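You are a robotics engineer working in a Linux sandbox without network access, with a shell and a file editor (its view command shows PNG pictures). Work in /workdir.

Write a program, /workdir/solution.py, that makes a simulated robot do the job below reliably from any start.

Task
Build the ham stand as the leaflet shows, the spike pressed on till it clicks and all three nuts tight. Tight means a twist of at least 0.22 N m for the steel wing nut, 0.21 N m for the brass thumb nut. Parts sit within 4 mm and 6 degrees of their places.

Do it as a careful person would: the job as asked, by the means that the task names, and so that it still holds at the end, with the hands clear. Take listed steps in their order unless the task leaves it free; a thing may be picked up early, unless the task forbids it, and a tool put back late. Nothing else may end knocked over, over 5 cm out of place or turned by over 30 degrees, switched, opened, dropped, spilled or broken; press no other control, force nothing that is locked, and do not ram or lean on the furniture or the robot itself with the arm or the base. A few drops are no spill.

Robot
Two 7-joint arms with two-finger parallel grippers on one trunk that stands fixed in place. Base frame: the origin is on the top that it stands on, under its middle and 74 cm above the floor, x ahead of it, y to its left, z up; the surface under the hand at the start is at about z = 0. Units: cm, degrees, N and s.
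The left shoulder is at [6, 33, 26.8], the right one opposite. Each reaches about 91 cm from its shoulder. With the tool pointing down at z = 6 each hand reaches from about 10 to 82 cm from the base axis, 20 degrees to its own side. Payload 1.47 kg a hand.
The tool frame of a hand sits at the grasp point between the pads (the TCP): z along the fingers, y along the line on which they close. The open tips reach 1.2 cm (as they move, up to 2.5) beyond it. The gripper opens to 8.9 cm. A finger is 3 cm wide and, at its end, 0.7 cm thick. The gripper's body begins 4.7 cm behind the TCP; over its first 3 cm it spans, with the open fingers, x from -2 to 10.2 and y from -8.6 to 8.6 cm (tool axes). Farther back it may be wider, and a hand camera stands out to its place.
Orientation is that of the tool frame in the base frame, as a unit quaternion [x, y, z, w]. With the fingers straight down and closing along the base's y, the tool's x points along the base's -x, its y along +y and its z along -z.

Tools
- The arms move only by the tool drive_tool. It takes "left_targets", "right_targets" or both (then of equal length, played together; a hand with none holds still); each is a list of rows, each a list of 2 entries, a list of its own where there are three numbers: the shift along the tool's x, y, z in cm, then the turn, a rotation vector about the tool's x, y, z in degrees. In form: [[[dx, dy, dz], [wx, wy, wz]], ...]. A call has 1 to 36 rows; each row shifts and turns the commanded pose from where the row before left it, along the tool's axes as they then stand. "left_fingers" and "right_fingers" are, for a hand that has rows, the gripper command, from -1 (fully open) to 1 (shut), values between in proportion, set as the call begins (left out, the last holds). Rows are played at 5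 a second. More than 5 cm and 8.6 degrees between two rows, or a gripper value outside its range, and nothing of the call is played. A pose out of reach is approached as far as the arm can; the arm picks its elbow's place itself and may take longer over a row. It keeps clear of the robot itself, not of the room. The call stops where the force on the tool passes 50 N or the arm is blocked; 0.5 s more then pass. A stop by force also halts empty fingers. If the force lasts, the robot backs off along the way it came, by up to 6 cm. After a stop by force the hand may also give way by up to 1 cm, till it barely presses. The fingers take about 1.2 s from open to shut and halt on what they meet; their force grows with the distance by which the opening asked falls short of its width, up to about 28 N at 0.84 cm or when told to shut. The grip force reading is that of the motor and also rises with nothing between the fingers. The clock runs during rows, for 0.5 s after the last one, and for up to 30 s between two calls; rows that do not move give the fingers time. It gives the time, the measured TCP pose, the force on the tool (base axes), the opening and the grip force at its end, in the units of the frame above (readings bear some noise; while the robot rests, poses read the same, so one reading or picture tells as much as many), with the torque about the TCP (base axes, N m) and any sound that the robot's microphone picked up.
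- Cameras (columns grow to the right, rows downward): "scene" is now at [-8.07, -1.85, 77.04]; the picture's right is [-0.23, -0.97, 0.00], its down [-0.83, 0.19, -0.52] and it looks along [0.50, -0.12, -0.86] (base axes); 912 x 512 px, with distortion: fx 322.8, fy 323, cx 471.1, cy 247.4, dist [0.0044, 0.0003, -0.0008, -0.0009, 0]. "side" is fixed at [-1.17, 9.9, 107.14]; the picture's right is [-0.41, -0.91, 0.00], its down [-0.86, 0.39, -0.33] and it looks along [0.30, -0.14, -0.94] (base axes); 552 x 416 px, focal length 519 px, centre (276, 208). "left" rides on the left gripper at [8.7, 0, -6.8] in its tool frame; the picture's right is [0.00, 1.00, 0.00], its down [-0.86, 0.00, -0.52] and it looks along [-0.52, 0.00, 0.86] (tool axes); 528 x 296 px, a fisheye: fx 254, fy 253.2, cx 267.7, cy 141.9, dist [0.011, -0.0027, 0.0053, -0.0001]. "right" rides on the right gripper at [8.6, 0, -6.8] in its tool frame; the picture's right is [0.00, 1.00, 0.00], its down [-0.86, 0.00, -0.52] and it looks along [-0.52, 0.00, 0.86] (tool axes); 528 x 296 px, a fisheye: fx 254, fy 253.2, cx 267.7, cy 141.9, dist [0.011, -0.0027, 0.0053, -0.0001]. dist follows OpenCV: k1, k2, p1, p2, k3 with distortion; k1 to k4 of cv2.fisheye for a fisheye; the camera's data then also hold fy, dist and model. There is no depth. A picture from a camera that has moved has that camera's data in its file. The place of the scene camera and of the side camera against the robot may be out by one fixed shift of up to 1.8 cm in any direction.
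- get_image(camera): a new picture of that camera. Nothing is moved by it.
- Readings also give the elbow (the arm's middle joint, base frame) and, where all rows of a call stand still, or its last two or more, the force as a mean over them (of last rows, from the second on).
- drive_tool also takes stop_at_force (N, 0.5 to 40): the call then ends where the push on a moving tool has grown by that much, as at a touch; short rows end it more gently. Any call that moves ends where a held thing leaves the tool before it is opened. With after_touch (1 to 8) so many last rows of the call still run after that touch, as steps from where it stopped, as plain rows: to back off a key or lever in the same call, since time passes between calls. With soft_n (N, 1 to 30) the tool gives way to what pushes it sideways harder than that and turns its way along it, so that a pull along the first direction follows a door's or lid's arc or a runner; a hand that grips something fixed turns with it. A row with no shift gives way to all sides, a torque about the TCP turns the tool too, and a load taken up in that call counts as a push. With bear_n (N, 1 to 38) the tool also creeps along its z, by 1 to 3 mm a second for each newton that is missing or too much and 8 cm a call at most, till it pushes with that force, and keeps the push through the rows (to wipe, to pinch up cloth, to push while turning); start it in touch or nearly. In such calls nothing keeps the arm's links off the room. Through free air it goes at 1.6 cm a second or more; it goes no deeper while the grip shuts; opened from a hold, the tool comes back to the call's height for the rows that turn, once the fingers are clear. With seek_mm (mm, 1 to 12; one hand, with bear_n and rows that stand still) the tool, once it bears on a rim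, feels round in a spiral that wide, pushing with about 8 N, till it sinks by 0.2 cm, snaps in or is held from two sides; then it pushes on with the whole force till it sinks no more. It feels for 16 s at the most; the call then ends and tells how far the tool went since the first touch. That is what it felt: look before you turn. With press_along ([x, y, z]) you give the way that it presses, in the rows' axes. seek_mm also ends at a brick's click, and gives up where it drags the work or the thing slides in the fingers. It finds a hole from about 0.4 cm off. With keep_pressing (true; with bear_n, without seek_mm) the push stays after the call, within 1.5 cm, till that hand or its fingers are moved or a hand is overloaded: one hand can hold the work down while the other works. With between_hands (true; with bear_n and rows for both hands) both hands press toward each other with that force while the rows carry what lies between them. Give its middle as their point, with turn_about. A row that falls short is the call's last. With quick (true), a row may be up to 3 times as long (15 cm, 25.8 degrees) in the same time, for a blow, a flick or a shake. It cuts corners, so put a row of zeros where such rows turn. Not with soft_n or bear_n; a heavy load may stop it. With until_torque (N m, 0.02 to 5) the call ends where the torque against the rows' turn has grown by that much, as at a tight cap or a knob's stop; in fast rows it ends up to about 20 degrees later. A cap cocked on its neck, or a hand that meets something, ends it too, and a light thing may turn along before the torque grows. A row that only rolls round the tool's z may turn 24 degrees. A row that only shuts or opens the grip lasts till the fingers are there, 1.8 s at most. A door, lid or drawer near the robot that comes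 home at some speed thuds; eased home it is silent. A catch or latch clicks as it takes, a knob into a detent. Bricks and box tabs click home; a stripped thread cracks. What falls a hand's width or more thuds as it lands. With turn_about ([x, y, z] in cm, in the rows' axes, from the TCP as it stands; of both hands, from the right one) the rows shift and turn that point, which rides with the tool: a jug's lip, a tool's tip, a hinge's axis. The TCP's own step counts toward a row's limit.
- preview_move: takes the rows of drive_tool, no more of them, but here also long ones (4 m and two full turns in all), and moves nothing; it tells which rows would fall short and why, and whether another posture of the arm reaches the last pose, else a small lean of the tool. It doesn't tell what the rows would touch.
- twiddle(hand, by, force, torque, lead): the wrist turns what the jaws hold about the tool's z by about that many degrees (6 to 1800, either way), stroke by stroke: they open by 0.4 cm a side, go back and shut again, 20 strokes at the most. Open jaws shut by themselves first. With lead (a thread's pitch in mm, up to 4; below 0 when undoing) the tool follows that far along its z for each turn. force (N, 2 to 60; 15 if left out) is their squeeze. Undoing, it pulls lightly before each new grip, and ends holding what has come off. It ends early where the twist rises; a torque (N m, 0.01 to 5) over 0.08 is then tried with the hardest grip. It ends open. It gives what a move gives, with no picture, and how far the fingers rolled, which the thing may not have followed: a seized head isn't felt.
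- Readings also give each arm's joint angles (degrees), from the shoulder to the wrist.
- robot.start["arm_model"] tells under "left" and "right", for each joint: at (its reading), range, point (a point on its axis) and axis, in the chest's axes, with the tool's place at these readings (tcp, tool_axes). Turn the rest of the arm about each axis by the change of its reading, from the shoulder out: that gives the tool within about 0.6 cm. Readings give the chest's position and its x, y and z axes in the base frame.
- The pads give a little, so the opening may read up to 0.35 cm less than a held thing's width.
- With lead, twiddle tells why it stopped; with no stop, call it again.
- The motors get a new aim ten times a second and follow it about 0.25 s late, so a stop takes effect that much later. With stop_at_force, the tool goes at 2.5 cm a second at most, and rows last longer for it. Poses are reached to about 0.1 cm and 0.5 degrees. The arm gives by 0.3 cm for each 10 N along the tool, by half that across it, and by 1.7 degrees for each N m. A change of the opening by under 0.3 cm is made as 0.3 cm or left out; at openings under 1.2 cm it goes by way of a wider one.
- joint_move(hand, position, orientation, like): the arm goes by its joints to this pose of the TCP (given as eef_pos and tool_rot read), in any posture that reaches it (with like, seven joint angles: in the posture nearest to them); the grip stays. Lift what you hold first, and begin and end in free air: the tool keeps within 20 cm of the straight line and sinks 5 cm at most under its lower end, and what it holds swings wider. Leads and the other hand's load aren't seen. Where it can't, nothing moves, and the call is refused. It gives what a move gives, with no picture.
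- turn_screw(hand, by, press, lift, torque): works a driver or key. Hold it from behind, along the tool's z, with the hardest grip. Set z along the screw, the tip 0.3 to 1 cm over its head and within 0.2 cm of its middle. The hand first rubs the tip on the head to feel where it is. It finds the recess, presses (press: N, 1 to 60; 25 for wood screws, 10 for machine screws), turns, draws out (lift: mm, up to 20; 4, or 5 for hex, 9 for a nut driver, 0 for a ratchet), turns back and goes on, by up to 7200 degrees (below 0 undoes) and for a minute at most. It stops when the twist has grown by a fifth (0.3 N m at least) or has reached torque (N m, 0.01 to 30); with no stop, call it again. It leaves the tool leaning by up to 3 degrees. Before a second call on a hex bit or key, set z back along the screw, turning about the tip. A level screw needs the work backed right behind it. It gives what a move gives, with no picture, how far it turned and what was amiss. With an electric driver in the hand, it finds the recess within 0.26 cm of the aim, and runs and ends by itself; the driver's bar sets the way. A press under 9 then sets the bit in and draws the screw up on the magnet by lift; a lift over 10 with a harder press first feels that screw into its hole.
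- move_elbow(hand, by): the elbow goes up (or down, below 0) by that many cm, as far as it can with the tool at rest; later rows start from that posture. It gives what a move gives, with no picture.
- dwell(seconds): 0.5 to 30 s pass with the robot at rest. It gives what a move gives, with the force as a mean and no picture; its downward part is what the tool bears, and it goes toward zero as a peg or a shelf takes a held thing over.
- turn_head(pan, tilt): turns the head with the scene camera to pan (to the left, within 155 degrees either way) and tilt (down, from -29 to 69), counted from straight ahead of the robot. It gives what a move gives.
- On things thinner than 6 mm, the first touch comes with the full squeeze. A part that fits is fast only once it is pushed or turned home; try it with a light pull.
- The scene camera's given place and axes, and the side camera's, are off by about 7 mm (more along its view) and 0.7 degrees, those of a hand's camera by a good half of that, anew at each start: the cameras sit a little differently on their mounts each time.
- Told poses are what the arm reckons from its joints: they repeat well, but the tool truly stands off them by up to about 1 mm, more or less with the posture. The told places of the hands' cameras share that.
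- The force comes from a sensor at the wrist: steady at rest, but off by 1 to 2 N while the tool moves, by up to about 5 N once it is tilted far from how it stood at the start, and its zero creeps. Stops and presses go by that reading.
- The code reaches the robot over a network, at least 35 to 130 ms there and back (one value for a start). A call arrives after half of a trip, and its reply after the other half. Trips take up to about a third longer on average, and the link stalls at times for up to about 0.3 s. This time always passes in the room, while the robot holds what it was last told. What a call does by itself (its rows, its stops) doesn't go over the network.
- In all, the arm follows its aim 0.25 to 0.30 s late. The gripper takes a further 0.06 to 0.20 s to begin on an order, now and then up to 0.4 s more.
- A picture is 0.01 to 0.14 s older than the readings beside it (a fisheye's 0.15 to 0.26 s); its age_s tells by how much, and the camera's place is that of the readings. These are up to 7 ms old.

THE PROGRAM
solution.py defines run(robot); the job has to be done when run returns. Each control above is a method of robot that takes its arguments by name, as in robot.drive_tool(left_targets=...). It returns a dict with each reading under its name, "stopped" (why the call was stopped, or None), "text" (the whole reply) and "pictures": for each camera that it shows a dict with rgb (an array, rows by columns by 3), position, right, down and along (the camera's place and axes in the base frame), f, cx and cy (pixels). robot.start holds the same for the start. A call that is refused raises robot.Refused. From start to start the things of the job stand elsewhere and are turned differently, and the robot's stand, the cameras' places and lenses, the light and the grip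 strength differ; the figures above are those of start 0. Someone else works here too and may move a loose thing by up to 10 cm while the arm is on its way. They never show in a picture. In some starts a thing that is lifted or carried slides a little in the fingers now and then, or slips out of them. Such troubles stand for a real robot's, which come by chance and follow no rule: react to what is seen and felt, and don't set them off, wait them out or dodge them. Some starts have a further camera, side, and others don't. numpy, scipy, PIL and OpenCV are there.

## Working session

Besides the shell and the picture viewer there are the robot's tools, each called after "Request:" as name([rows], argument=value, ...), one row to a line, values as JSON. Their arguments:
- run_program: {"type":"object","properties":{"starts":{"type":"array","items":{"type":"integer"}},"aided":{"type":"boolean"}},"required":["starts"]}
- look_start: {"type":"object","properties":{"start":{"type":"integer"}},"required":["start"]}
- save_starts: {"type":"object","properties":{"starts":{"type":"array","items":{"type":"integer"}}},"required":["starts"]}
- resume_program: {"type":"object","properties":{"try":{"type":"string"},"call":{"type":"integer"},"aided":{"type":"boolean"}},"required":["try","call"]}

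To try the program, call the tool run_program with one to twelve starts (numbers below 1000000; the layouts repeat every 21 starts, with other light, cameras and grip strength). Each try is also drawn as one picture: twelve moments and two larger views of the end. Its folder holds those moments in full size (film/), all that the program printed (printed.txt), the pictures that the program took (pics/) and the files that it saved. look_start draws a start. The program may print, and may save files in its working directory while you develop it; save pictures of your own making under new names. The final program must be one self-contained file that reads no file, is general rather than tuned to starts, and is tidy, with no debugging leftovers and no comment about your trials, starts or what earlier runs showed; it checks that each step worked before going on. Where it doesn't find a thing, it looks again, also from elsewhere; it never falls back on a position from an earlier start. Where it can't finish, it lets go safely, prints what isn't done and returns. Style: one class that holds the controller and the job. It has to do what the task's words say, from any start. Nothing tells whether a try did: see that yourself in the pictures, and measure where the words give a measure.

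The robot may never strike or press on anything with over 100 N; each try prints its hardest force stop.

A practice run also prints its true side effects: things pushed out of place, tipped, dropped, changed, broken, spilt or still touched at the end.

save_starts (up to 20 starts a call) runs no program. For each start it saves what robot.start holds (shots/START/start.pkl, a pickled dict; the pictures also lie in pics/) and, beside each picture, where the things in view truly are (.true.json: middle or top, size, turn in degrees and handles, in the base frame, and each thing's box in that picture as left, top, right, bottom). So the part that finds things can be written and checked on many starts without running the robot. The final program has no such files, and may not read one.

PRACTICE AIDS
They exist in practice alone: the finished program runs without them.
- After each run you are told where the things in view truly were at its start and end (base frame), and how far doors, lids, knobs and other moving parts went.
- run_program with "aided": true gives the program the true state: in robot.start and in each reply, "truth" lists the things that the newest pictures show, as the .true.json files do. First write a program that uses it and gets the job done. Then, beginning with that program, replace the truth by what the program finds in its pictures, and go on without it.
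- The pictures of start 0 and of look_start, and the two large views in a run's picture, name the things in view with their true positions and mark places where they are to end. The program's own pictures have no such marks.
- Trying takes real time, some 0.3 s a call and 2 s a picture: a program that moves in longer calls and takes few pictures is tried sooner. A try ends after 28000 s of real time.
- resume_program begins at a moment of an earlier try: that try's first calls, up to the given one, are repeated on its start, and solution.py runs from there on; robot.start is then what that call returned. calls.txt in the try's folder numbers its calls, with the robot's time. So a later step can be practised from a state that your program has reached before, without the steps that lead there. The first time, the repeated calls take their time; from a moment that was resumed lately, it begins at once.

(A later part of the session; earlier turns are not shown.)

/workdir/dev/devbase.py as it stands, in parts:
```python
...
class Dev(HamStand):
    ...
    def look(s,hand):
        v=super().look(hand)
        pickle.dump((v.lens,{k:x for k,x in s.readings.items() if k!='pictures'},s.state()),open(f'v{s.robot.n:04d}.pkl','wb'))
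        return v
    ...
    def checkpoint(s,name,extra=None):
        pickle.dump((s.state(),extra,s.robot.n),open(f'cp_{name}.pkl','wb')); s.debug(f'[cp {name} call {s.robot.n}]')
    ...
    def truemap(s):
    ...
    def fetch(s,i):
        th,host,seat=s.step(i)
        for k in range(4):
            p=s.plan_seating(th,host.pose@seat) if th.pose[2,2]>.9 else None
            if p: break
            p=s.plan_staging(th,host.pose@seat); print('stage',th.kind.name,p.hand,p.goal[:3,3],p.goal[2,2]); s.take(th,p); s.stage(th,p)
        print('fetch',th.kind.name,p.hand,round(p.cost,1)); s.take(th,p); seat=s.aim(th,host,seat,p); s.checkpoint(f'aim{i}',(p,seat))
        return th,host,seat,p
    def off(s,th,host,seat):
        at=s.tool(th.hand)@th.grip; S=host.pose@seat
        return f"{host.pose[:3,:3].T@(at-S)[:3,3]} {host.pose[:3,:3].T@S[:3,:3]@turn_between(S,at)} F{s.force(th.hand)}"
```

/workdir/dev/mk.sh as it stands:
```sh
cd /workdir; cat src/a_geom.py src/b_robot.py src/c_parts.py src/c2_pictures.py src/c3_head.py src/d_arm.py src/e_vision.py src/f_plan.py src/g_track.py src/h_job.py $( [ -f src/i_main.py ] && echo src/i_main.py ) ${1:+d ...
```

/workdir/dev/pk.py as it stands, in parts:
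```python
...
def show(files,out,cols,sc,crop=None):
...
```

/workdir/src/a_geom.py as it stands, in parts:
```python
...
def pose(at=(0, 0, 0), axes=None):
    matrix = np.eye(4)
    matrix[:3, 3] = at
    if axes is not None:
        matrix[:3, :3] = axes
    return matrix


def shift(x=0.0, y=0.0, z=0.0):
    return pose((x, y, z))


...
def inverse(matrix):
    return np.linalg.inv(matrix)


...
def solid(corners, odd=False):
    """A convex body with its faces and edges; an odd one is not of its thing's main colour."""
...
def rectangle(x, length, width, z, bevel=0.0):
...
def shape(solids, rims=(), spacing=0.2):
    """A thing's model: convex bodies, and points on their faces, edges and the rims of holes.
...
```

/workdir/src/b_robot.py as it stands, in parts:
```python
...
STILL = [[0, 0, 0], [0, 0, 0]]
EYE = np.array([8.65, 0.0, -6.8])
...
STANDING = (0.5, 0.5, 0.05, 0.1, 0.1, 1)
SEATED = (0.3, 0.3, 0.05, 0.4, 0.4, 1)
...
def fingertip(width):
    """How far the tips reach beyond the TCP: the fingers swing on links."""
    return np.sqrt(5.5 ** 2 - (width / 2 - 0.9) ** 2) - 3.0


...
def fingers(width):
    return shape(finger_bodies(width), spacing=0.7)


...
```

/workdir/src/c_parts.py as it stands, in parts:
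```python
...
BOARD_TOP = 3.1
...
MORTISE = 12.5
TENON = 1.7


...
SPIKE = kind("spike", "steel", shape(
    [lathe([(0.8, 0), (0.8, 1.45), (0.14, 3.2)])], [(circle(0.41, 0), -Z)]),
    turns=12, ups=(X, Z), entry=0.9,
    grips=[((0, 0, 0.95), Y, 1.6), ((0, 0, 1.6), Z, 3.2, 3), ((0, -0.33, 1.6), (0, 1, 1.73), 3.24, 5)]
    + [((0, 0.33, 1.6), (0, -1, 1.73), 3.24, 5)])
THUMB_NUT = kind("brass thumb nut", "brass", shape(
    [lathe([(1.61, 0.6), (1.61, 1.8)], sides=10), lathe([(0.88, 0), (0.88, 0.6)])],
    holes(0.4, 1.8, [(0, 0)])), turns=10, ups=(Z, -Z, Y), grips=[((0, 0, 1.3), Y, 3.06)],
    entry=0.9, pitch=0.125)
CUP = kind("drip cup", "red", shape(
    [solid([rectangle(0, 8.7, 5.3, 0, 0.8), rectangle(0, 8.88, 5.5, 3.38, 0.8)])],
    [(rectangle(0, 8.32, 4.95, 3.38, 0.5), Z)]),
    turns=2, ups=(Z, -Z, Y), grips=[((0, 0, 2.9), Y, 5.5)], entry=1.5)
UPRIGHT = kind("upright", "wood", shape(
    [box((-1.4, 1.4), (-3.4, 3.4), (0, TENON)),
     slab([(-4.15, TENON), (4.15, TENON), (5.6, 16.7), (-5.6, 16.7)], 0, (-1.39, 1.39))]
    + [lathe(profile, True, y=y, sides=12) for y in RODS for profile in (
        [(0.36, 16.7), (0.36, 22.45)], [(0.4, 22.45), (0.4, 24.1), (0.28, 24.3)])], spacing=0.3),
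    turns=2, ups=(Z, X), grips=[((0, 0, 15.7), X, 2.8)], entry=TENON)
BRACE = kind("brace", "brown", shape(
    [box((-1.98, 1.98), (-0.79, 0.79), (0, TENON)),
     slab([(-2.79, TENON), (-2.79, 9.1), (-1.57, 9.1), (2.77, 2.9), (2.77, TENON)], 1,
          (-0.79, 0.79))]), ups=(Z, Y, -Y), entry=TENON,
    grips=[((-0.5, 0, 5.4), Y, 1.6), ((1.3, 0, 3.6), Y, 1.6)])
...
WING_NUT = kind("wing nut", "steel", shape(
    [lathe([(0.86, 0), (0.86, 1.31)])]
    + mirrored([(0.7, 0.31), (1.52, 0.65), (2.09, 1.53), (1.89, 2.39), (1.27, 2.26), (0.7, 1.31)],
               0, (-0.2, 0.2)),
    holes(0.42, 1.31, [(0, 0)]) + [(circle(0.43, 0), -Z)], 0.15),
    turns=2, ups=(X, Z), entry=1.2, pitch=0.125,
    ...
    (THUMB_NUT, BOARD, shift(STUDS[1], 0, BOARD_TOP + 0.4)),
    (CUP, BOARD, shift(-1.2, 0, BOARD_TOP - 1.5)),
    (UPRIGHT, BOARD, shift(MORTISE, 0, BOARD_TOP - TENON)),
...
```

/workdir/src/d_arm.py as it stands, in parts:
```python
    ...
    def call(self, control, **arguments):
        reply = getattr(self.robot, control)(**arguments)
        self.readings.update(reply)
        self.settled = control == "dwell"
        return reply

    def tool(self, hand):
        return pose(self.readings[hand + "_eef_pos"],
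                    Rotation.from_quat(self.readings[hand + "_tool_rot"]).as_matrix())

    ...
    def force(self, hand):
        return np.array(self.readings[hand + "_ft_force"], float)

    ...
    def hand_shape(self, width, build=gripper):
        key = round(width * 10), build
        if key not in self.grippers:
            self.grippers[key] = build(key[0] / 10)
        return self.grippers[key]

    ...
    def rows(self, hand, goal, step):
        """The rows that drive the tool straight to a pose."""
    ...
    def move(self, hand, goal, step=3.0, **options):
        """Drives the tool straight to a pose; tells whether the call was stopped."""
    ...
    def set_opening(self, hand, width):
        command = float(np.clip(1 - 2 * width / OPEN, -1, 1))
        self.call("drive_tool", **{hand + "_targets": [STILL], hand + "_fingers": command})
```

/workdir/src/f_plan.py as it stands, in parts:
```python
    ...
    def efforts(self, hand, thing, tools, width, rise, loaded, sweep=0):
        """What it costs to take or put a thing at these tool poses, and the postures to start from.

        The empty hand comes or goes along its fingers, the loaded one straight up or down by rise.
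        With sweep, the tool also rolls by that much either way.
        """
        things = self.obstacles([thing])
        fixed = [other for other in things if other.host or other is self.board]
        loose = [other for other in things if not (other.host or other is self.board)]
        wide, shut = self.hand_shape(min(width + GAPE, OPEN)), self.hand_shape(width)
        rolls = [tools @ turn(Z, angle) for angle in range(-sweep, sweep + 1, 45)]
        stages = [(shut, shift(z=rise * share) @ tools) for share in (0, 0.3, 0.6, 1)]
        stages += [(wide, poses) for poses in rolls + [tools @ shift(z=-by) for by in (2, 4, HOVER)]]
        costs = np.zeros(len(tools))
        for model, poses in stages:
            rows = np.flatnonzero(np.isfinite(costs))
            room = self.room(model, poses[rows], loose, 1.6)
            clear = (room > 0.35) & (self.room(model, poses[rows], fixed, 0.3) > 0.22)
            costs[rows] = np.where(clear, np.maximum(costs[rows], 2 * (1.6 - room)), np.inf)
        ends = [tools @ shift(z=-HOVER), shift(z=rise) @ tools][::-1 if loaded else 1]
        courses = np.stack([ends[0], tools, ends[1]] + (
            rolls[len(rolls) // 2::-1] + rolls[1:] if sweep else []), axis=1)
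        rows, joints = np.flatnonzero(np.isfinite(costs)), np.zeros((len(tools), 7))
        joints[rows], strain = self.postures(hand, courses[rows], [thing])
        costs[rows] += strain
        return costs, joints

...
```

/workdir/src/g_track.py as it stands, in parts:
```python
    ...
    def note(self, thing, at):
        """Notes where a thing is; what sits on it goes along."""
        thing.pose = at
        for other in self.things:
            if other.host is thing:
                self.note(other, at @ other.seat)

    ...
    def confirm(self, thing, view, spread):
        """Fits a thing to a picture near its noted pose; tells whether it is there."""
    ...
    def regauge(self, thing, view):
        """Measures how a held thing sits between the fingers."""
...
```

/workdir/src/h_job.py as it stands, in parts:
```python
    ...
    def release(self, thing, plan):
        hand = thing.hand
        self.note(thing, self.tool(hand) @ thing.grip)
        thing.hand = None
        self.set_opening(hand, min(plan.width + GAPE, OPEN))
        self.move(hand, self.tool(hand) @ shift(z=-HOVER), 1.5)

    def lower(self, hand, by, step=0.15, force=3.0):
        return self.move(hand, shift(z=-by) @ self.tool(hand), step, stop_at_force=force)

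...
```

View /workdir/tmp/a.png

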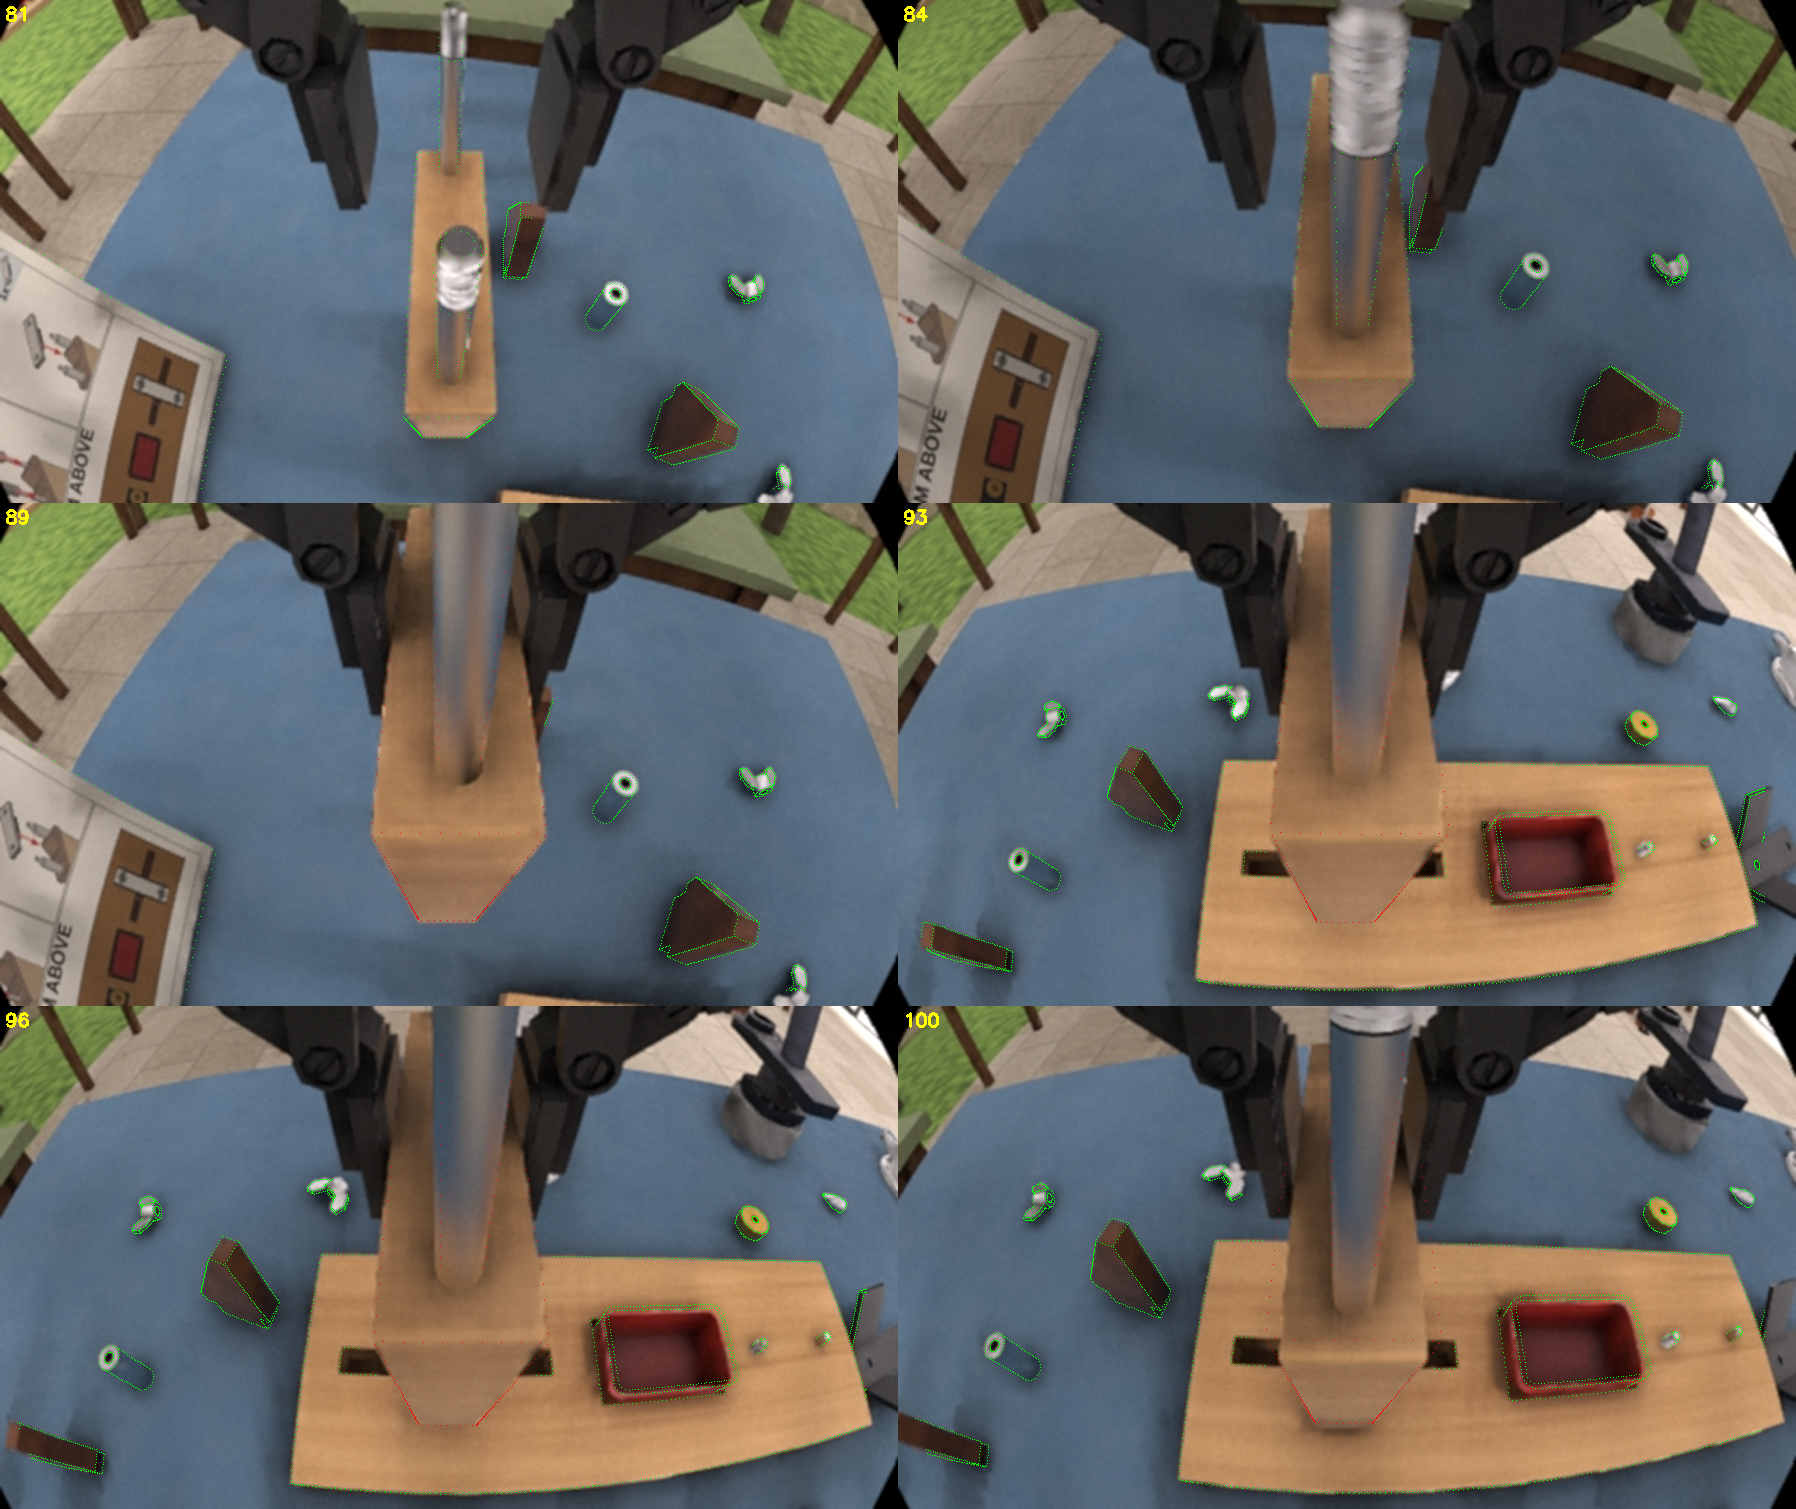

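```bash
cd /workdir && python3 - <<'E'
s=open('src/c_parts.py').read()
s=s.replace("TENON = 1.7\n","")
s=s.replace("grips=[((0, 0, 2.9), Y, 5.5)], entry=1.5)","grips=[((0, 0, 2.9), Y, 5.5)], entry=2.0)")
s=s.replace("(-3.4, 3.4), (0, TENON))","(-3.4, 3.4), (0, 1.8))").replace("[(-4.15, TENON), (4.15, TENON),","[(-4.15, 1.8), (4.15, 1.8),").replace("X, 2.8)], entry=TENON)","X, 2.8)], entry=1.8)")
s=s.replace("TENON)","1.5)").replace("entry=TENON","entry=1.5")
s=s.replace("shift(-1.2, 0, BOARD_TOP - 1.5)","shift(-1.2, 0, BOARD_TOP - CUP.entry)").replace("shift(MORTISE, 0, BOARD_TOP - 1.5)","shift(MORTISE, 0, BOARD_TOP - UPRIGHT.entry)").replace("4.24, 0, BOARD_TOP - 1.5)","4.24, 0, BOARD_TOP - BRACE.entry)")
open('src/c_parts.py','w').write(s)
s=open('src/b_robot.py').read()
s=s.rstrip('\n')+'''


def line_of_sight(width):
    """The space that has to be free for the camera to see what is between the fingers."""
    return shape([solid([EYE, *rectangle(0, 0.2, 0.2, fingertip(width) - 0.5)])], spacing=0.7)
'''
open('src/b_robot.py','w').write(s)
s=open('src/f_plan.py').read()
s=s.replace("""        costs = np.zeros(len(tools))
        for model, poses in stages:""","""        stages += [(self.hand_shape(width, line_of_sight), tools)]
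        costs = np.zeros(len(tools))
        for model, poses in stages:""")
open('src/f_plan.py','w').write(s)
s=open('dev/devbase.py').read()
s+='''def show(r): return [l[:70] for l in r['text'].split('\\n') if not l.startswith(('left','right','chest','head'))]
'''
open('dev/devbase.py','w').write(s)
E
grep -n "TENON\|1\.5)" src/c_parts.py | head -20
cat > dev/x1.py <<'E'
def run(robot):
    n=int(os.getcwd().split('start')[-1])
    j=Dev(robot); j.truemap()
    steps={2:[0,1],12:[0,1,2],7:[4],9:[4,5],13:[4,7,8,9],18:[4,7,8,9,10,11]}[n]
    P=j.debug
    for i in steps:
      try:
        th,host,seat,p=j.fetch(i); h=p.hand; k=th.kind
        G=lambda z,dx=0,dy=0: shift(z=z)@host.pose@shift(dx,dy)@seat@inverse(th.grip)
        height=lambda:(j.tool(h)@th.grip-host.pose@seat)[2,3]
        def soft(f=8):
            t0=j.readings['time']; r=j.call('drive_tool',**{h+'_targets':[STILL]*10},bear_n=f,soft_n=2,press_along=(j.tool(h)[:3,:3].T@-Z).tolist()); P('>soft',j.off(th,host,seat),round(r['time']-t0,1),show(r)[1:])
        offs=[(0,0)]
        if i==steps[-1] or (n,i) in((13,7),(2,0)): offs=[(.1,0),(0,.1),(-.1 if k is not BRACE else .05,-.1),(0,.2),(.2,0),(0,-.3),(0,0)]
        if k is BRACE: offs=[(-dx,dy) for dx,dy in offs]
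        for dx,dy in offs:
            j.move(h,G(k.entry+1.4),.5); v=j.look(h); j.confirm(host,v,STANDING if host is j.board else SEATED); j.regauge(th,v)
            P('>try',k.name,dx,dy)
            for z in (1.0,.7,.45,.2):
                j.move(h,G(k.entry+z,dx,dy),.3,stop_at_force=4); P('>  at',j.off(th,host,seat))
            soft()
        j.checkpoint(f'low{i}',(p,seat))
        if k is THUMB_NUT:
            for _ in range(2): r=j.call('twiddle',hand=h,by=1800,lead=1.25,torque=0.3); P('>',j.off(th,host,seat),show(r)); j.look(h)
        if k is WING_NUT: return
        j.release(th,p); th.host,th.seat=host,seat; j.look(h)
        if k is SPIKE:
            j.set_opening(h,0); T=j.tool(h); top=(th.pose@shift(z=3.2))[:3,3]
            G=pose(top+.6*Z,T[:3,:3])@shift(z=-fingertip(0)); j.move(h,G); j.look(h)
            P('> touch',j.lower(h,1.0,.08,3),(j.tool(h)@shift(z=fingertip(0)))[:3,3]-top)
            r=j.call('drive_tool',**{h+'_targets':j.rows(h,shift(z=-2)@j.tool(h),.06)},stop_at_force=38); P('> press',(j.tool(h)@shift(z=fingertip(0)))[:3,3]-top,j.force(h),show(r)); j.look(h)
            j.move(h,j.tool(h)@shift(z=-6))
        j.note(th,host.pose@seat); j.checkpoint(f'done{i}')
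      except Exception as e:
        print('EXC',i,repr(e)[:200]); return
E
bash dev/mk.sh x1.py
```

```text
18:            for depth, shallow in ((1.5, 0), (1.0, 0.3), (0.6, 0.7), (0.35, 1.5)):
84:    [box((-1.98, 1.98), (-0.79, 0.79), (0, 1.5)),
85:     slab([(-2.79, 1.5), (-2.79, 9.1), (-1.57, 9.1), (2.77, 2.9), (2.77, 1.5)], 1,
97:    [box((-1.41, 1.41), (-5.8, 5.8), (0.73, 1.5)), box((-1.1, 1.1), (-2.7, 2.7), (0, 0.73), True)],
```

Request:
run_program(starts=[2,12,7,9,13,18], aided=true)

```text
start 2: the program ran to its end; ended at 296 s after 241 calls; force stops 0; side effects: none; picture: runs/021_start2/film.png
truly, at the start (base frame, cm): ham stand board middle [25.9, -24.9, 2.2], turned -91.0 degrees; wooden upright middle [47.3, -54.7, 12.2], turned -37.0 degrees; dark brace middle [36.4, -51.2, 4.6], turned -121.0 degrees; steel spacer middle [41.3, -42.8, 2.2], turned 67.0 degrees; dark brace middle [35.3, -66.2, 4.6], turned -63.0 degrees; steel spacer middle [42.8, -67.4, 2.2], turned -20.0 degrees; hoof saddle middle [43.4, -4.8, 1.5], turned -17.0 degrees; clamp bar middle [42.2, 20.5, 0.8], turned 7.0 degrees; red drip cup middle [57.0, 22.5, 1.7], turned 72.0 degrees; black cradle middle [29.6, 7.5, 2.3], turned 163.0 degrees; steel wing nut middle [28.6, -54.7, 0.9], turned -82.0 degrees; steel wing nut middle [17.8, -58.2, 0.9], turned -86.0 degrees; brass thumb nut middle [13.9, 20.6, 0.9], turned 60.0 degrees; blunt spike middle [13.3, -5.9, 0.8], turned -57.0 degrees; leaflet middle [64.5, -23.0, 13.3], turned -96.0 degrees
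truly, at the end (base frame, cm): ham stand board middle [25.8, -24.9, 2.2], turned -90.0 degrees; wooden upright middle [47.3, -54.7, 12.2], turned -37.0 degrees; dark brace middle [36.4, -51.2, 4.6], turned -121.0 degrees; steel spacer middle [41.3, -42.8, 2.2], turned 67.0 degrees; dark brace middle [35.3, -66.2, 4.6], turned -63.0 degrees; steel spacer middle [42.8, -67.4, 2.2], turned -20.0 degrees; hoof saddle middle [43.4, -4.8, 1.5], turned -17.0 degrees; clamp bar middle [42.2, 20.5, 0.8], turned 7.0 degrees; red drip cup middle [57.0, 22.5, 1.7], turned 72.0 degrees; black cradle middle [25.8, -11.2, 6.2], turned -95.0 degrees; steel wing nut middle [28.6, -54.7, 0.9], turned -82.0 degrees; steel wing nut middle [17.8, -58.2, 0.9], turned -86.0 degrees; brass thumb nut middle [13.9, 20.6, 0.9], turned 60.0 degrees; blunt spike middle [27.6, -7.5, 4.7], turned 76.0 degrees; leaflet middle [64.5, -23.0, 13.3], turned -96.0 degrees
unknown []
calibrated right 6 0.99 [ 0.09  0.35 -0.12]
calibrated left 6 0.98 [-0.02 -0.13 -0.31]
fetch cradle left 0.0
stage spike left [14.    8.    0.27] 0.9396926207860278
fetch spike right 2.6

start 12: the program ran to its end; ended at 339 s after 235 calls; force stops 1, the hardest at 50 N; side effects: none; picture: runs/021_start12/film.png
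truly, at the start (base frame, cm): ham stand board middle [22.0, -4.2, 2.2], turned -76.0 degrees; wooden upright middle [38.7, -37.1, 12.2], turned 4.0 degrees; dark brace middle [22.7, -35.6, 4.6], turned -87.0 degrees; steel spacer middle [22.6, -30.3, 2.2], turned -90.0 degrees; dark brace middle [21.6, -46.3, 4.6], turned -72.0 degrees; steel spacer middle [28.7, -45.8, 2.2], turned -35.0 degrees; hoof saddle middle [42.9, 1.5, 1.5], turned -61.0 degrees; clamp bar middle [45.1, 49.2, 0.8], turned 159.0 degrees; red drip cup middle [40.2, 24.7, 1.7], turned 179.0 degrees; black cradle middle [22.2, 28.3, 2.3], turned 105.0 degrees; steel wing nut middle [38.4, -49.6, 0.9], turned -140.0 degrees; steel wing nut middle [42.0, -14.4, 0.9], turned 136.0 degrees; brass thumb nut middle [23.4, 47.4, 0.9], turned -130.0 degrees; blunt spike middle [36.9, 33.7, 0.8], turned 165.0 degrees; leaflet middle [63.5, -12.1, 13.3], turned -84.0 degrees
truly, at the end (base frame, cm): ham stand board middle [21.5, -2.8, 2.2], turned -75.0 degrees; wooden upright middle [38.7, -37.1, 12.2], turned 4.0 degrees; dark brace middle [22.7, -35.6, 4.6], turned -87.0 degrees; steel spacer middle [22.6, -30.3, 2.2], turned -90.0 degrees; dark brace middle [21.6, -46.3, 4.6], turned -72.0 degrees; steel spacer middle [28.7, -45.8, 2.2], turned -35.0 degrees; hoof saddle middle [42.9, 1.5, 1.5], turned -61.0 degrees; clamp bar middle [45.1, 49.2, 0.8], turned 159.0 degrees; red drip cup middle [40.2, 24.7, 1.7], turned 179.0 degrees; black cradle middle [18.2, 10.1, 5.4], turned -75.0 degrees; steel wing nut middle [38.4, -49.6, 0.9], turned -140.0 degrees; steel wing nut middle [42.0, -14.4, 0.9], turned 136.0 degrees; brass thumb nut middle [19.2, 6.1, 5.0], turned -143.0 degrees; blunt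 spike middle [34.8, 38.6, 0.7], turned -14.0 degrees
unknown []
calibrated right 6 0.99 [ 0.18 -0.08  0.7 ]
calibrated left 6 0.95 [ 0.15  0.45 -0.07]
fetch cradle right 0.0
stage spike left [58.   40.    0.27] 0.939692620786028
fetch spike left 3.8
fetch brass thumb nut left 3.5

start 7: the program ran to its end; ended at 145 s after 124 calls; force stops 0; side effects: none; picture: runs/021_start7/film.png
truly, at the start (base frame, cm): ham stand board middle [27.2, 0.0, 2.2], turned -90.0 degrees; wooden upright middle [38.1, -28.3, 12.2], turned 1.0 degrees; dark brace middle [29.2, -31.7, 4.6], turned -71.0 degrees; steel spacer middle [43.5, -24.0, 2.2], turned 4.0 degrees; dark brace middle [46.5, -36.6, 4.6], turned -107.0 degrees; steel spacer middle [18.9, -27.7, 2.2], turned 121.0 degrees; hoof saddle middle [43.3, 20.4, 1.5], turned -135.0 degrees; clamp bar middle [39.0, 34.7, 0.8], turned 56.0 degrees; red drip cup middle [20.8, 49.8, 1.7], turned -109.0 degrees; black cradle middle [23.6, 31.2, 2.3], turned 168.0 degrees; steel wing nut middle [44.4, 0.4, 0.9], turned 136.0 degrees; steel wing nut middle [30.9, -44.4, 0.9], turned 61.0 degrees; brass thumb nut middle [55.4, 34.1, 0.9], turned 145.0 degrees; blunt spike middle [44.1, 47.0, 0.8], turned -74.0 degrees; leaflet middle [63.1, 7.9, 13.3], turned -87.0 degrees
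truly, at the end (base frame, cm): ham stand board middle [27.2, 0.0, 2.2], turned -90.0 degrees; wooden upright middle [27.2, -12.5, 13.4], turned -90.0 degrees; dark brace middle [29.2, -31.7, 4.6], turned -71.0 degrees; steel spacer middle [43.5, -24.0, 2.2], turned 4.0 degrees; dark brace middle [46.5, -36.6, 4.6], turned -107.0 degrees; steel spacer middle [18.9, -27.7, 2.2], turned 121.0 degrees; hoof saddle middle [43.3, 20.4, 1.5], turned -135.0 degrees; clamp bar middle [39.0, 34.7, 0.8], turned 56.0 degrees; red drip cup middle [20.8, 49.8, 1.7], turned -109.0 degrees; black cradle middle [23.6, 31.2, 2.3], turned 168.0 degrees; steel wing nut middle [44.4, 0.4, 0.9], turned 136.0 degrees; steel wing nut middle [30.9, -44.4, 0.9], turned 61.0 degrees; brass thumb nut middle [55.4, 34.1, 0.9], turned 145.0 degrees; blunt spike middle [44.1, 47.0, 0.8], turned -74.0 degrees; leaflet middle [63.1, 7.9, 13.3], turned -87.0 degrees
unknown []
calibrated left 6 0.97 [0.22 0.35 0.05]
calibrated right 6 0.99 [-0.38 -0.69  0.41]
fetch upright right 0.1

start 9: the program ran to its end; ended at 184 s after 157 calls; force stops 0; side effects: none; picture: runs/021_start9/film.png
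truly, at the start (base frame, cm): ham stand board middle [25.7, -13.7, 2.2], turned -88.0 degrees; wooden upright middle [40.4, -46.0, 12.2], turned -12.0 degrees; dark brace middle [27.5, -46.4, 4.6], turned -120.0 degrees; steel spacer middle [38.7, -14.5, 2.2], turned -3.0 degrees; dark brace middle [31.5, -56.2, 4.6], turned -122.0 degrees; steel spacer middle [39.0, -54.7, 2.2], turned 166.0 degrees; hoof saddle middle [42.5, 11.6, 1.5], turned -7.0 degrees; clamp bar middle [30.9, 33.9, 0.8], turned -98.0 degrees; red drip cup middle [50.5, 34.9, 1.7], turned -174.0 degrees; black cradle middle [10.3, 18.2, 2.3], turned 52.0 degrees; steel wing nut middle [39.6, -25.7, 0.9], turned 114.0 degrees; steel wing nut middle [22.0, -53.9, 0.9], turned 176.0 degrees; brass thumb nut middle [53.1, 21.2, 0.9], turned 45.0 degrees; blunt spike middle [40.1, -2.4, 0.8], turned -67.0 degrees; leaflet middle [61.7, -6.4, 13.3], turned -78.0 degrees
truly, at the end (base frame, cm): ham stand board middle [25.7, -13.7, 2.2], turned -88.0 degrees; wooden upright middle [26.1, -26.2, 13.4], turned -88.0 degrees; dark brace middle [25.9, -21.9, 6.1], turned 92.0 degrees; steel spacer middle [38.7, -14.5, 2.2], turned -3.0 degrees; dark brace middle [31.5, -56.2, 4.6], turned -122.0 degrees; steel spacer middle [39.0, -54.7, 2.2], turned 166.0 degrees; hoof saddle middle [42.5, 11.6, 1.5], turned -7.0 degrees; clamp bar middle [30.9, 33.9, 0.8], turned -98.0 degrees; red drip cup middle [50.5, 34.9, 1.7], turned -174.0 degrees; black cradle middle [10.3, 18.2, 2.3], turned 52.0 degrees; steel wing nut middle [39.6, -25.7, 0.9], turned 114.0 degrees; steel wing nut middle [22.0, -53.9, 0.9], turned 176.0 degrees; brass thumb nut middle [53.1, 21.2, 0.9], turned 45.0 degrees; blunt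 spike middle [40.1, -2.4, 0.8], turned -67.0 degrees; leaflet middle [61.7, -6.4, 13.3], turned -78.0 degrees
unknown []
calibrated right 6 0.98 [ 0.09 -0.08 -0.18]
calibrated left 6 0.97 [-0.01  0.26  0.  ]
fetch upright right 1.1
fetch brace right 4.3

start 13: the program ran to its end; ended at 294 s after 256 calls; force stops 0; side effects: ham upright is still touched; picture: runs/021_start13/film.png
truly, at the start (base frame, cm): ham stand board middle [28.2, -26.1, 2.2], turned -91.0 degrees; wooden upright middle [40.1, -54.3, 12.2], turned 10.0 degrees; dark brace middle [23.3, -52.9, 4.6], turned -107.0 degrees; steel spacer middle [29.2, -61.2, 2.2], turned 53.0 degrees; dark brace middle [36.4, -65.7, 4.6], turned -85.0 degrees; steel spacer middle [39.3, -38.2, 2.2], turned -114.0 degrees; hoof saddle middle [44.7, -16.7, 1.5], turned 20.0 degrees; clamp bar middle [63.3, -2.2, 0.8], turned 88.0 degrees; red drip cup middle [36.1, 20.0, 1.7], turned 49.0 degrees; black cradle middle [30.2, 4.0, 2.3], turned 98.0 degrees; steel wing nut middle [12.8, -47.8, 0.9], turned 47.0 degrees; steel wing nut middle [14.0, -66.1, 0.9], turned 11.0 degrees; brass thumb nut middle [15.7, -10.0, 0.9], turned 20.0 degrees; blunt spike middle [11.3, 6.7, 0.8], turned -119.0 degrees; leaflet middle [64.0, -30.6, 13.3], turned -83.0 degrees
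truly, at the end (base frame, cm): ham stand board middle [28.2, -26.1, 2.2], turned -91.0 degrees; wooden upright middle [25.0, -61.9, 1.7], turned -2.0 degrees; dark brace middle [13.1, -49.7, 2.1], turned -14.0 degrees; steel spacer middle [27.2, -69.1, 2.2], turned 80.0 degrees; dark brace middle [36.4, -65.7, 4.6], turned -85.0 degrees; steel spacer middle [39.3, -38.2, 2.2], turned -114.0 degrees; hoof saddle middle [45.4, -48.4, 1.5], turned -138.0 degrees; clamp bar middle [63.3, -2.2, 0.8], turned 88.0 degrees; red drip cup middle [36.1, 20.0, 1.7], turned 49.0 degrees; black cradle middle [30.2, 4.0, 2.3], turned 98.0 degrees; steel wing nut middle [12.5, -48.0, 0.8], turned 45.0 degrees; steel wing nut middle [13.5, -66.2, 0.8], turned 15.0 degrees; brass thumb nut middle [15.7, -10.0, 0.9], turned 20.0 degrees; blunt spike middle [11.3, 6.7, 0.8], turned -119.0 degrees
unknown []
calibrated right 6 0.98 [0.32 0.15 0.7 ]
calibrated left 6 0.98 [0.11 0.06 0.64]
fetch upright right 1.0
stage saddle right [ 46. -48.   0.] 1.0
stage saddle right [ 46. -48.   0.] 1.0
stage saddle right [ 46. -48.   0.] 1.0
stage saddle right [ 46. -48.   0.] 1.0
fetch saddle right 2.8
fetch spacer right 1.8
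EXC 8 RuntimeError('stopped on the way down')

start 18: the program ran to its end; ended at 585 s after 464 calls; force stops 0; side effects: ham nut is still touched; picture: runs/021_start18/film.png
truly, at the start (base frame, cm): ham stand board middle [27.2, -25.0, 2.2], turned -90.0 degrees; wooden upright middle [39.6, -58.1, 12.2], turned -19.0 degrees; dark brace middle [29.6, -54.7, 4.6], turned -121.0 degrees; steel spacer middle [39.1, -22.4, 2.2], turned 168.0 degrees; dark brace middle [31.0, -63.3, 4.6], turned -60.0 degrees; steel spacer middle [12.9, -62.6, 2.2], turned -41.0 degrees; hoof saddle middle [42.7, -3.7, 1.5], turned 76.0 degrees; clamp bar middle [37.2, 18.3, 0.8], turned -71.0 degrees; red drip cup middle [14.1, 7.3, 1.7], turned -165.0 degrees; black cradle middle [28.5, 5.1, 2.3], turned 90.0 degrees; steel wing nut middle [42.6, -38.7, 0.9], turned -23.0 degrees; steel wing nut middle [22.5, -52.2, 0.9], turned 54.0 degrees; brass thumb nut middle [6.1, -12.3, 0.9], turned -171.0 degrees; blunt spike middle [27.0, 18.1, 0.8], turned -127.0 degrees; leaflet middle [62.5, -24.7, 13.3], turned -86.0 degrees
truly, at the end (base frame, cm): ham stand board middle [27.2, -25.0, 2.2], turned -90.0 degrees; wooden upright middle [27.2, -37.5, 13.4], turned -89.0 degrees; dark brace middle [29.6, -54.7, 4.6], turned -121.0 degrees; steel spacer middle [22.9, -37.6, 20.3], turned 72.0 degrees; dark brace middle [31.0, -63.3, 4.6], turned -60.0 degrees; steel spacer middle [31.5, -37.4, 20.3], turned 106.0 degrees; hoof saddle middle [47.4, 4.1, 1.5], turned 171.0 degrees; clamp bar middle [37.1, 12.4, 0.8], turned -74.0 degrees; red drip cup middle [14.1, 7.3, 1.7], turned -165.0 degrees; black cradle middle [28.5, 5.1, 2.3], turned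 90.0 degrees; steel wing nut middle [45.9, -52.0, 1.2], turned 89.0 degrees; steel wing nut middle [22.5, -52.2, 0.9], turned 54.0 degrees; brass thumb nut middle [6.1, -12.3, 0.9], turned -171.0 degrees; blunt spike middle [27.0, 18.1, 0.8], turned -127.0 degrees; leaflet middle [62.5, -24.7, 13.3], turned -86.0 degrees
unknown []
calibrated right 6 0.99 [ 0.07 -0.17  0.47]
calibrated left 6 0.95 [0.33 0.02 0.69]
fetch upright right 1.1
stage saddle left [46.  4.  0.] 1.0
stage saddle left [46.  4.  0.] 1.0
stage saddle left [46.  4.  0.] 1.0
stage saddle left [46.  4.  0.] 1.0
fetch saddle left 2.8
fetch spacer right 1.9
fetch spacer right 2.1
fetch clamp bar right 0.7
stage wing nut right [ 46.   -48.     0.29] 0.9396926207860278
stage wing nut right [ 46. -52.   0.] 1.0
stage wing nut right [ 46. -52.   0.] 1.0
stage wing nut right [ 46. -52.   0.] 1.0
fetch wing nut right 1.7
```

```bash
cd /workdir; for n in 7 9; do echo "== $n"; grep "# >" runs/021_start$n/log.txt | cut -c6-130 | awk 'NR<=13 || /try|soft/'; done; echo == 2;  grep "# >" runs/021_start2/log.txt | cut -c6-170 | grep -v "  at"; echo == 12;  grep "# >" runs/021_start12/log.txt | cut -c6-170 | grep -v "  at"
```

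```text
== 7
>try upright 0.1 0
>  at [ 0.07 -0.02  2.8 ] [-0.15  0.13  0.12] F[ 0.1 -0.1 -3.7]
>  at [0.19 0.16 2.54] [ 0.54 -0.22  0.12] F[ 0.   0.1 -3.8]
>  at [ 0.01 -0.11  2.29] [-0.15  0.13  0.12] F[-0.1  0.  -3.7]
>  at [ 0.09 -0.03  1.87] [-0.15  0.13  0.12] F[ 0.2  0.  -3.7]
>soft [0.06 0.01 0.03] [0.08 0.01 0.  ] F[0.4 0.3 3.4] 2.6 []
>try upright 0 0.1
>  at [-0.03  0.13  2.81] [0.03 0.22 0.01] F[-0.1  0.  -3.9]
>  at [-0.1   0.07  2.51] [0.03 0.22 0.01] F[-0.2  0.1 -3.8]
>  at [0.15 0.17 2.27] [ 0.14 -0.35  0.01] F[-0.1  0.  -3.7]
>  at [-0.05 -0.09  1.97] [-0.43  0.11  0.01] F[ 0.1  0.  -3.8]
>soft [-0.05 -0.03  0.06] [-0.32  0.11  0.01] F[-1.7 -1.1  3.1] 2.6 []
>try upright -0.1 -0.1
>soft [-0.22 -0.03  1.96] [0.22 0.08 0.1 ] F[-0.8  0.   3.9] 2.7 []
>try upright 0 0.2
>soft [-0.01  0.05  0.06] [-0.22 -0.05  0.11] F[-2.5 -1.1  4.7] 2.6 []
>try upright 0.2 0
>soft [0.07 0.02 0.02] [-0.02  0.1   0.1 ] F[-3.7 -1.3  5.7] 2.7 []
>try upright 0 -0.3
>soft [-0.09 -0.23  1.9 ] [-0.23  0.17  0.31] F[1.1 0.1 4.3] 2.6 []
>try upright 0 0
>soft [-0.05  0.08  0.05] [ 0.25 -0.02 -0.03] F[-2.2 -1.3  4.7] 2.6 []
== 9
>try upright 0 0
>  at [-0.04  0.1   2.84] [0.19 0.01 0.25] F[-0.2 -0.1 -3.6]
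>  at [-0.08 -0.06  2.46] [-0.26  0.25 -0.21] F[ 0.1  0.  -3.9]
>  at [ 0.12 -0.01  2.27] [ 0.07 -0.56  0.25] F[-0.2  0.  -3.8]
>  at [-0.14 -0.1   2.01] [-0.26  0.36 -0.21] F[ 0.   0.2 -3.6]
>soft [-0.06  0.05  0.08] [ 0.2   0.35 -0.21] F[-1.4  1.   3.2] 2.6 []
>try brace -0.1 0
>  at [-0.15 -0.07  2.48] [ 0.08  0.26 -0.17] F[ 0.  -0.1  0.1]
>  at [-0.07  0.03  2.19] [-0.11 -0.28 -0.15] F[ 0.1  0.1 -0.1]
>  at [-0.1   0.05  1.98] [0.07 0.26 0.34] F[0.  0.2 0.1]
>  at [-0.13 -0.1   1.72] [-0.08 -0.1  -0.23] F[ 0.  -0.2  0. ]
>soft [ 0.01 -0.05  0.25] [ 0.04 -0.43 -0.1 ] F[ 1.5 -3.9  3.5] 2.6 []
>try brace 0 0.1
>soft [0.08 0.02 0.7 ] [-0.1  -0.11 -0.07] F[-0.2 -0.3  0.3] 2.6 []
>try brace -0.05 -0.1
>soft [-0.11 -0.09  1.54] [ 0.04  0.26 -0.3 ] F[-1.  -0.2  6.4] 2.6 []
>try brace 0 0.2
>soft [-0.01  0.    0.56] [-0.27  0.09  0.21] F[-0.5 -0.1  0.2] 2.6 []
>try brace -0.2 0
>soft [-0.28  0.1   1.57] [0.19 0.01 0.02] F[-1.3 -0.7 10.1] 2.6 []
>try brace 0 -0.3
>soft [-0.02 -0.24  1.52] [-0.19  0.13 -0.42] F[-1.1  0.   7.3] 2.6 []
>try brace 0 0
>soft [ 0.11  0.02 -0.02] [-0.02 -0.21  0.05] F[-2.2 -2.4 12. ] 2.6 []
== 2
>try cradle 0.1 0
>soft [0.09 0.03 0.03] [-0.24  0.17 -0.07] F[-0.2 -0.7  4.2] 2.6 []
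>try cradle 0 0.1
>soft [0.06 0.1  0.07] [-0.52  0.03  0.01] F[-0.1 -1.   3.4] 2.7 []
>try cradle -0.1 -0.1
>soft [ 0.02 -0.05  0.04] [-0.11  0.07 -0.01] F[0.6 0.1 5.3] 2.6 []
>try cradle 0 0.2
>soft [0.05 0.14 0.39] [-0.81  0.04 -0.29] F[ 0.  -0.4 -1.8] 2.6 []
>try cradle 0.2 0
>soft [0.28 0.12 1.12] [-0.98 -0.2  -0.25] F[0.8 0.3 5.5] 2.7 []
>try cradle 0 -0.3
>soft [ 0.26 -0.17  1.28] [-1.33 -0.59  0.21] F[1.  0.2 5. ] 2.7 []
>try cradle 0 0
>soft [0.2  0.17 1.24] [-0.96 -0.6   0.03] F[ 2.  -1.1  4.8] 2.6 []
>try spike 0.1 0
>soft [-0.03  0.01  0.46] [0.4 0.2 0. ] F[ 0.9 -0.9  7.2] 2.7 []
>try spike 0 0.1
>soft [-0.06  0.26  0.91] [ 0.11 -0.06 -0.16] F[ 0.5 -0.6  8.3] 2.6 []
>try spike -0.1 -0.1
>soft [-0.07 -0.06  0.61] [-0.24 -0.63  0.27] F[-1.3 -0.6  7.3] 2.7 []
>try spike 0 0.2
>soft [-0.08  0.34  1.01] [ 0.21  0.12 -0.18] F[ 0.7 -1.   7.9] 2.6 []
>try spike 0.2 0
>soft [ 0.2  -0.03  1.12] [-0.21  0.02  0.37] F[-1.1 -1.2  7.4] 2.7 []
>try spike 0 -0.3
>soft [ 0.02 -0.3   1.16] [0.09 0.44 0.07] F[-1.1 -0.2  7.4] 2.6 []
>try spike 0 0
>soft [-0.05  0.1   1.1 ] [-0.1   0.03  0.15] F[-1.5 -1.   7. ] 2.7 []
> touch False [-0.06 -0.04 -0.4 ]
> press [ 0.06 -0.02 -2.38] [0.4 0.4 1.7] ['time: 294.2']
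== 12
>try cradle 0 0
>soft [-0.06  0.05  0.02] [ 0.6   0.31 -0.47] F[0.9 0.1 4.3] 2.6 []
>try spike 0 0
>soft [ 0.1  -0.02  0.15] [-0.08 -0.63  0.21] F[-1.2  0.1  9.7] 2.6 []
> touch False [-0.02  0.07 -0.46]
> press [ 0.01  0.06 -2.48] [-0.3 -0.1  0.1] ['time: 188.7']
>try brass thumb nut 0.1 0
>soft [ 0.11 -0.03  0.87] [ 0.13 -0.46  0.02] F[0.7 0.9 6.9] 2.7 []
>try brass thumb nut 0 0.1
>soft [0.15 0.15 1.05] [ 0.3  -0.45  0.44] F[ 0.  -0.8  5.7] 2.6 []
>try brass thumb nut -0.1 -0.1
>soft [ 0.13 -0.05  1.02] [ 0.14 -0.52 -0.17] F[0.3 1.3 6.5] 2.6 []
>try brass thumb nut 0 0.2
>soft [-0.04  0.16  0.94] [-0.33  0.18 -0.1 ] F[ 3.1 -0.2 -0.5] 1.0 ['stops so far: 1, the hardest at 50 N', 'stopped in row 2 (left hand): the force on the tool pas
>try brass thumb nut 0.2 0
>soft [ 0.06 -0.1   1.02] [-0.07  0.07 -0.15] F[0.5 1.3 7.3] 2.6 ['stops so far: 1, the hardest at 50 N']
>try brass thumb nut 0 -0.3
>soft [ 0.   -0.33  1.05] [ 0.54  0.04 -0.11] F[1.2 1.3 7.2] 2.6 ['stops so far: 1, the hardest at 50 N']
>try brass thumb nut 0 0
>soft [0.08 0.01 1.05] [-0.41  0.37 -0.19] F[-1.9  1.1  8. ] 2.6 ['stops so far: 1, the hardest at 50 N']
> [-0.32 -0.13  1.42] [ -4.49   2.19 -49.53] F[ 0.  -0.1  0.7] ['time: 330.4', 'stops so far: 1, the hardest at 50 N', 'fingers rolled: 608.0', 'strokes: 5', 'stoppe
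> [-0.32 -0.13  1.42] [ -4.49   2.19 -49.53] F[ 0.1 -0.1  0.5] ['time: 333.6', 'stops so far: 1, the hardest at 50 N', 'fingers rolled: 0.0', 'strokes: 0', 'stopped:
```

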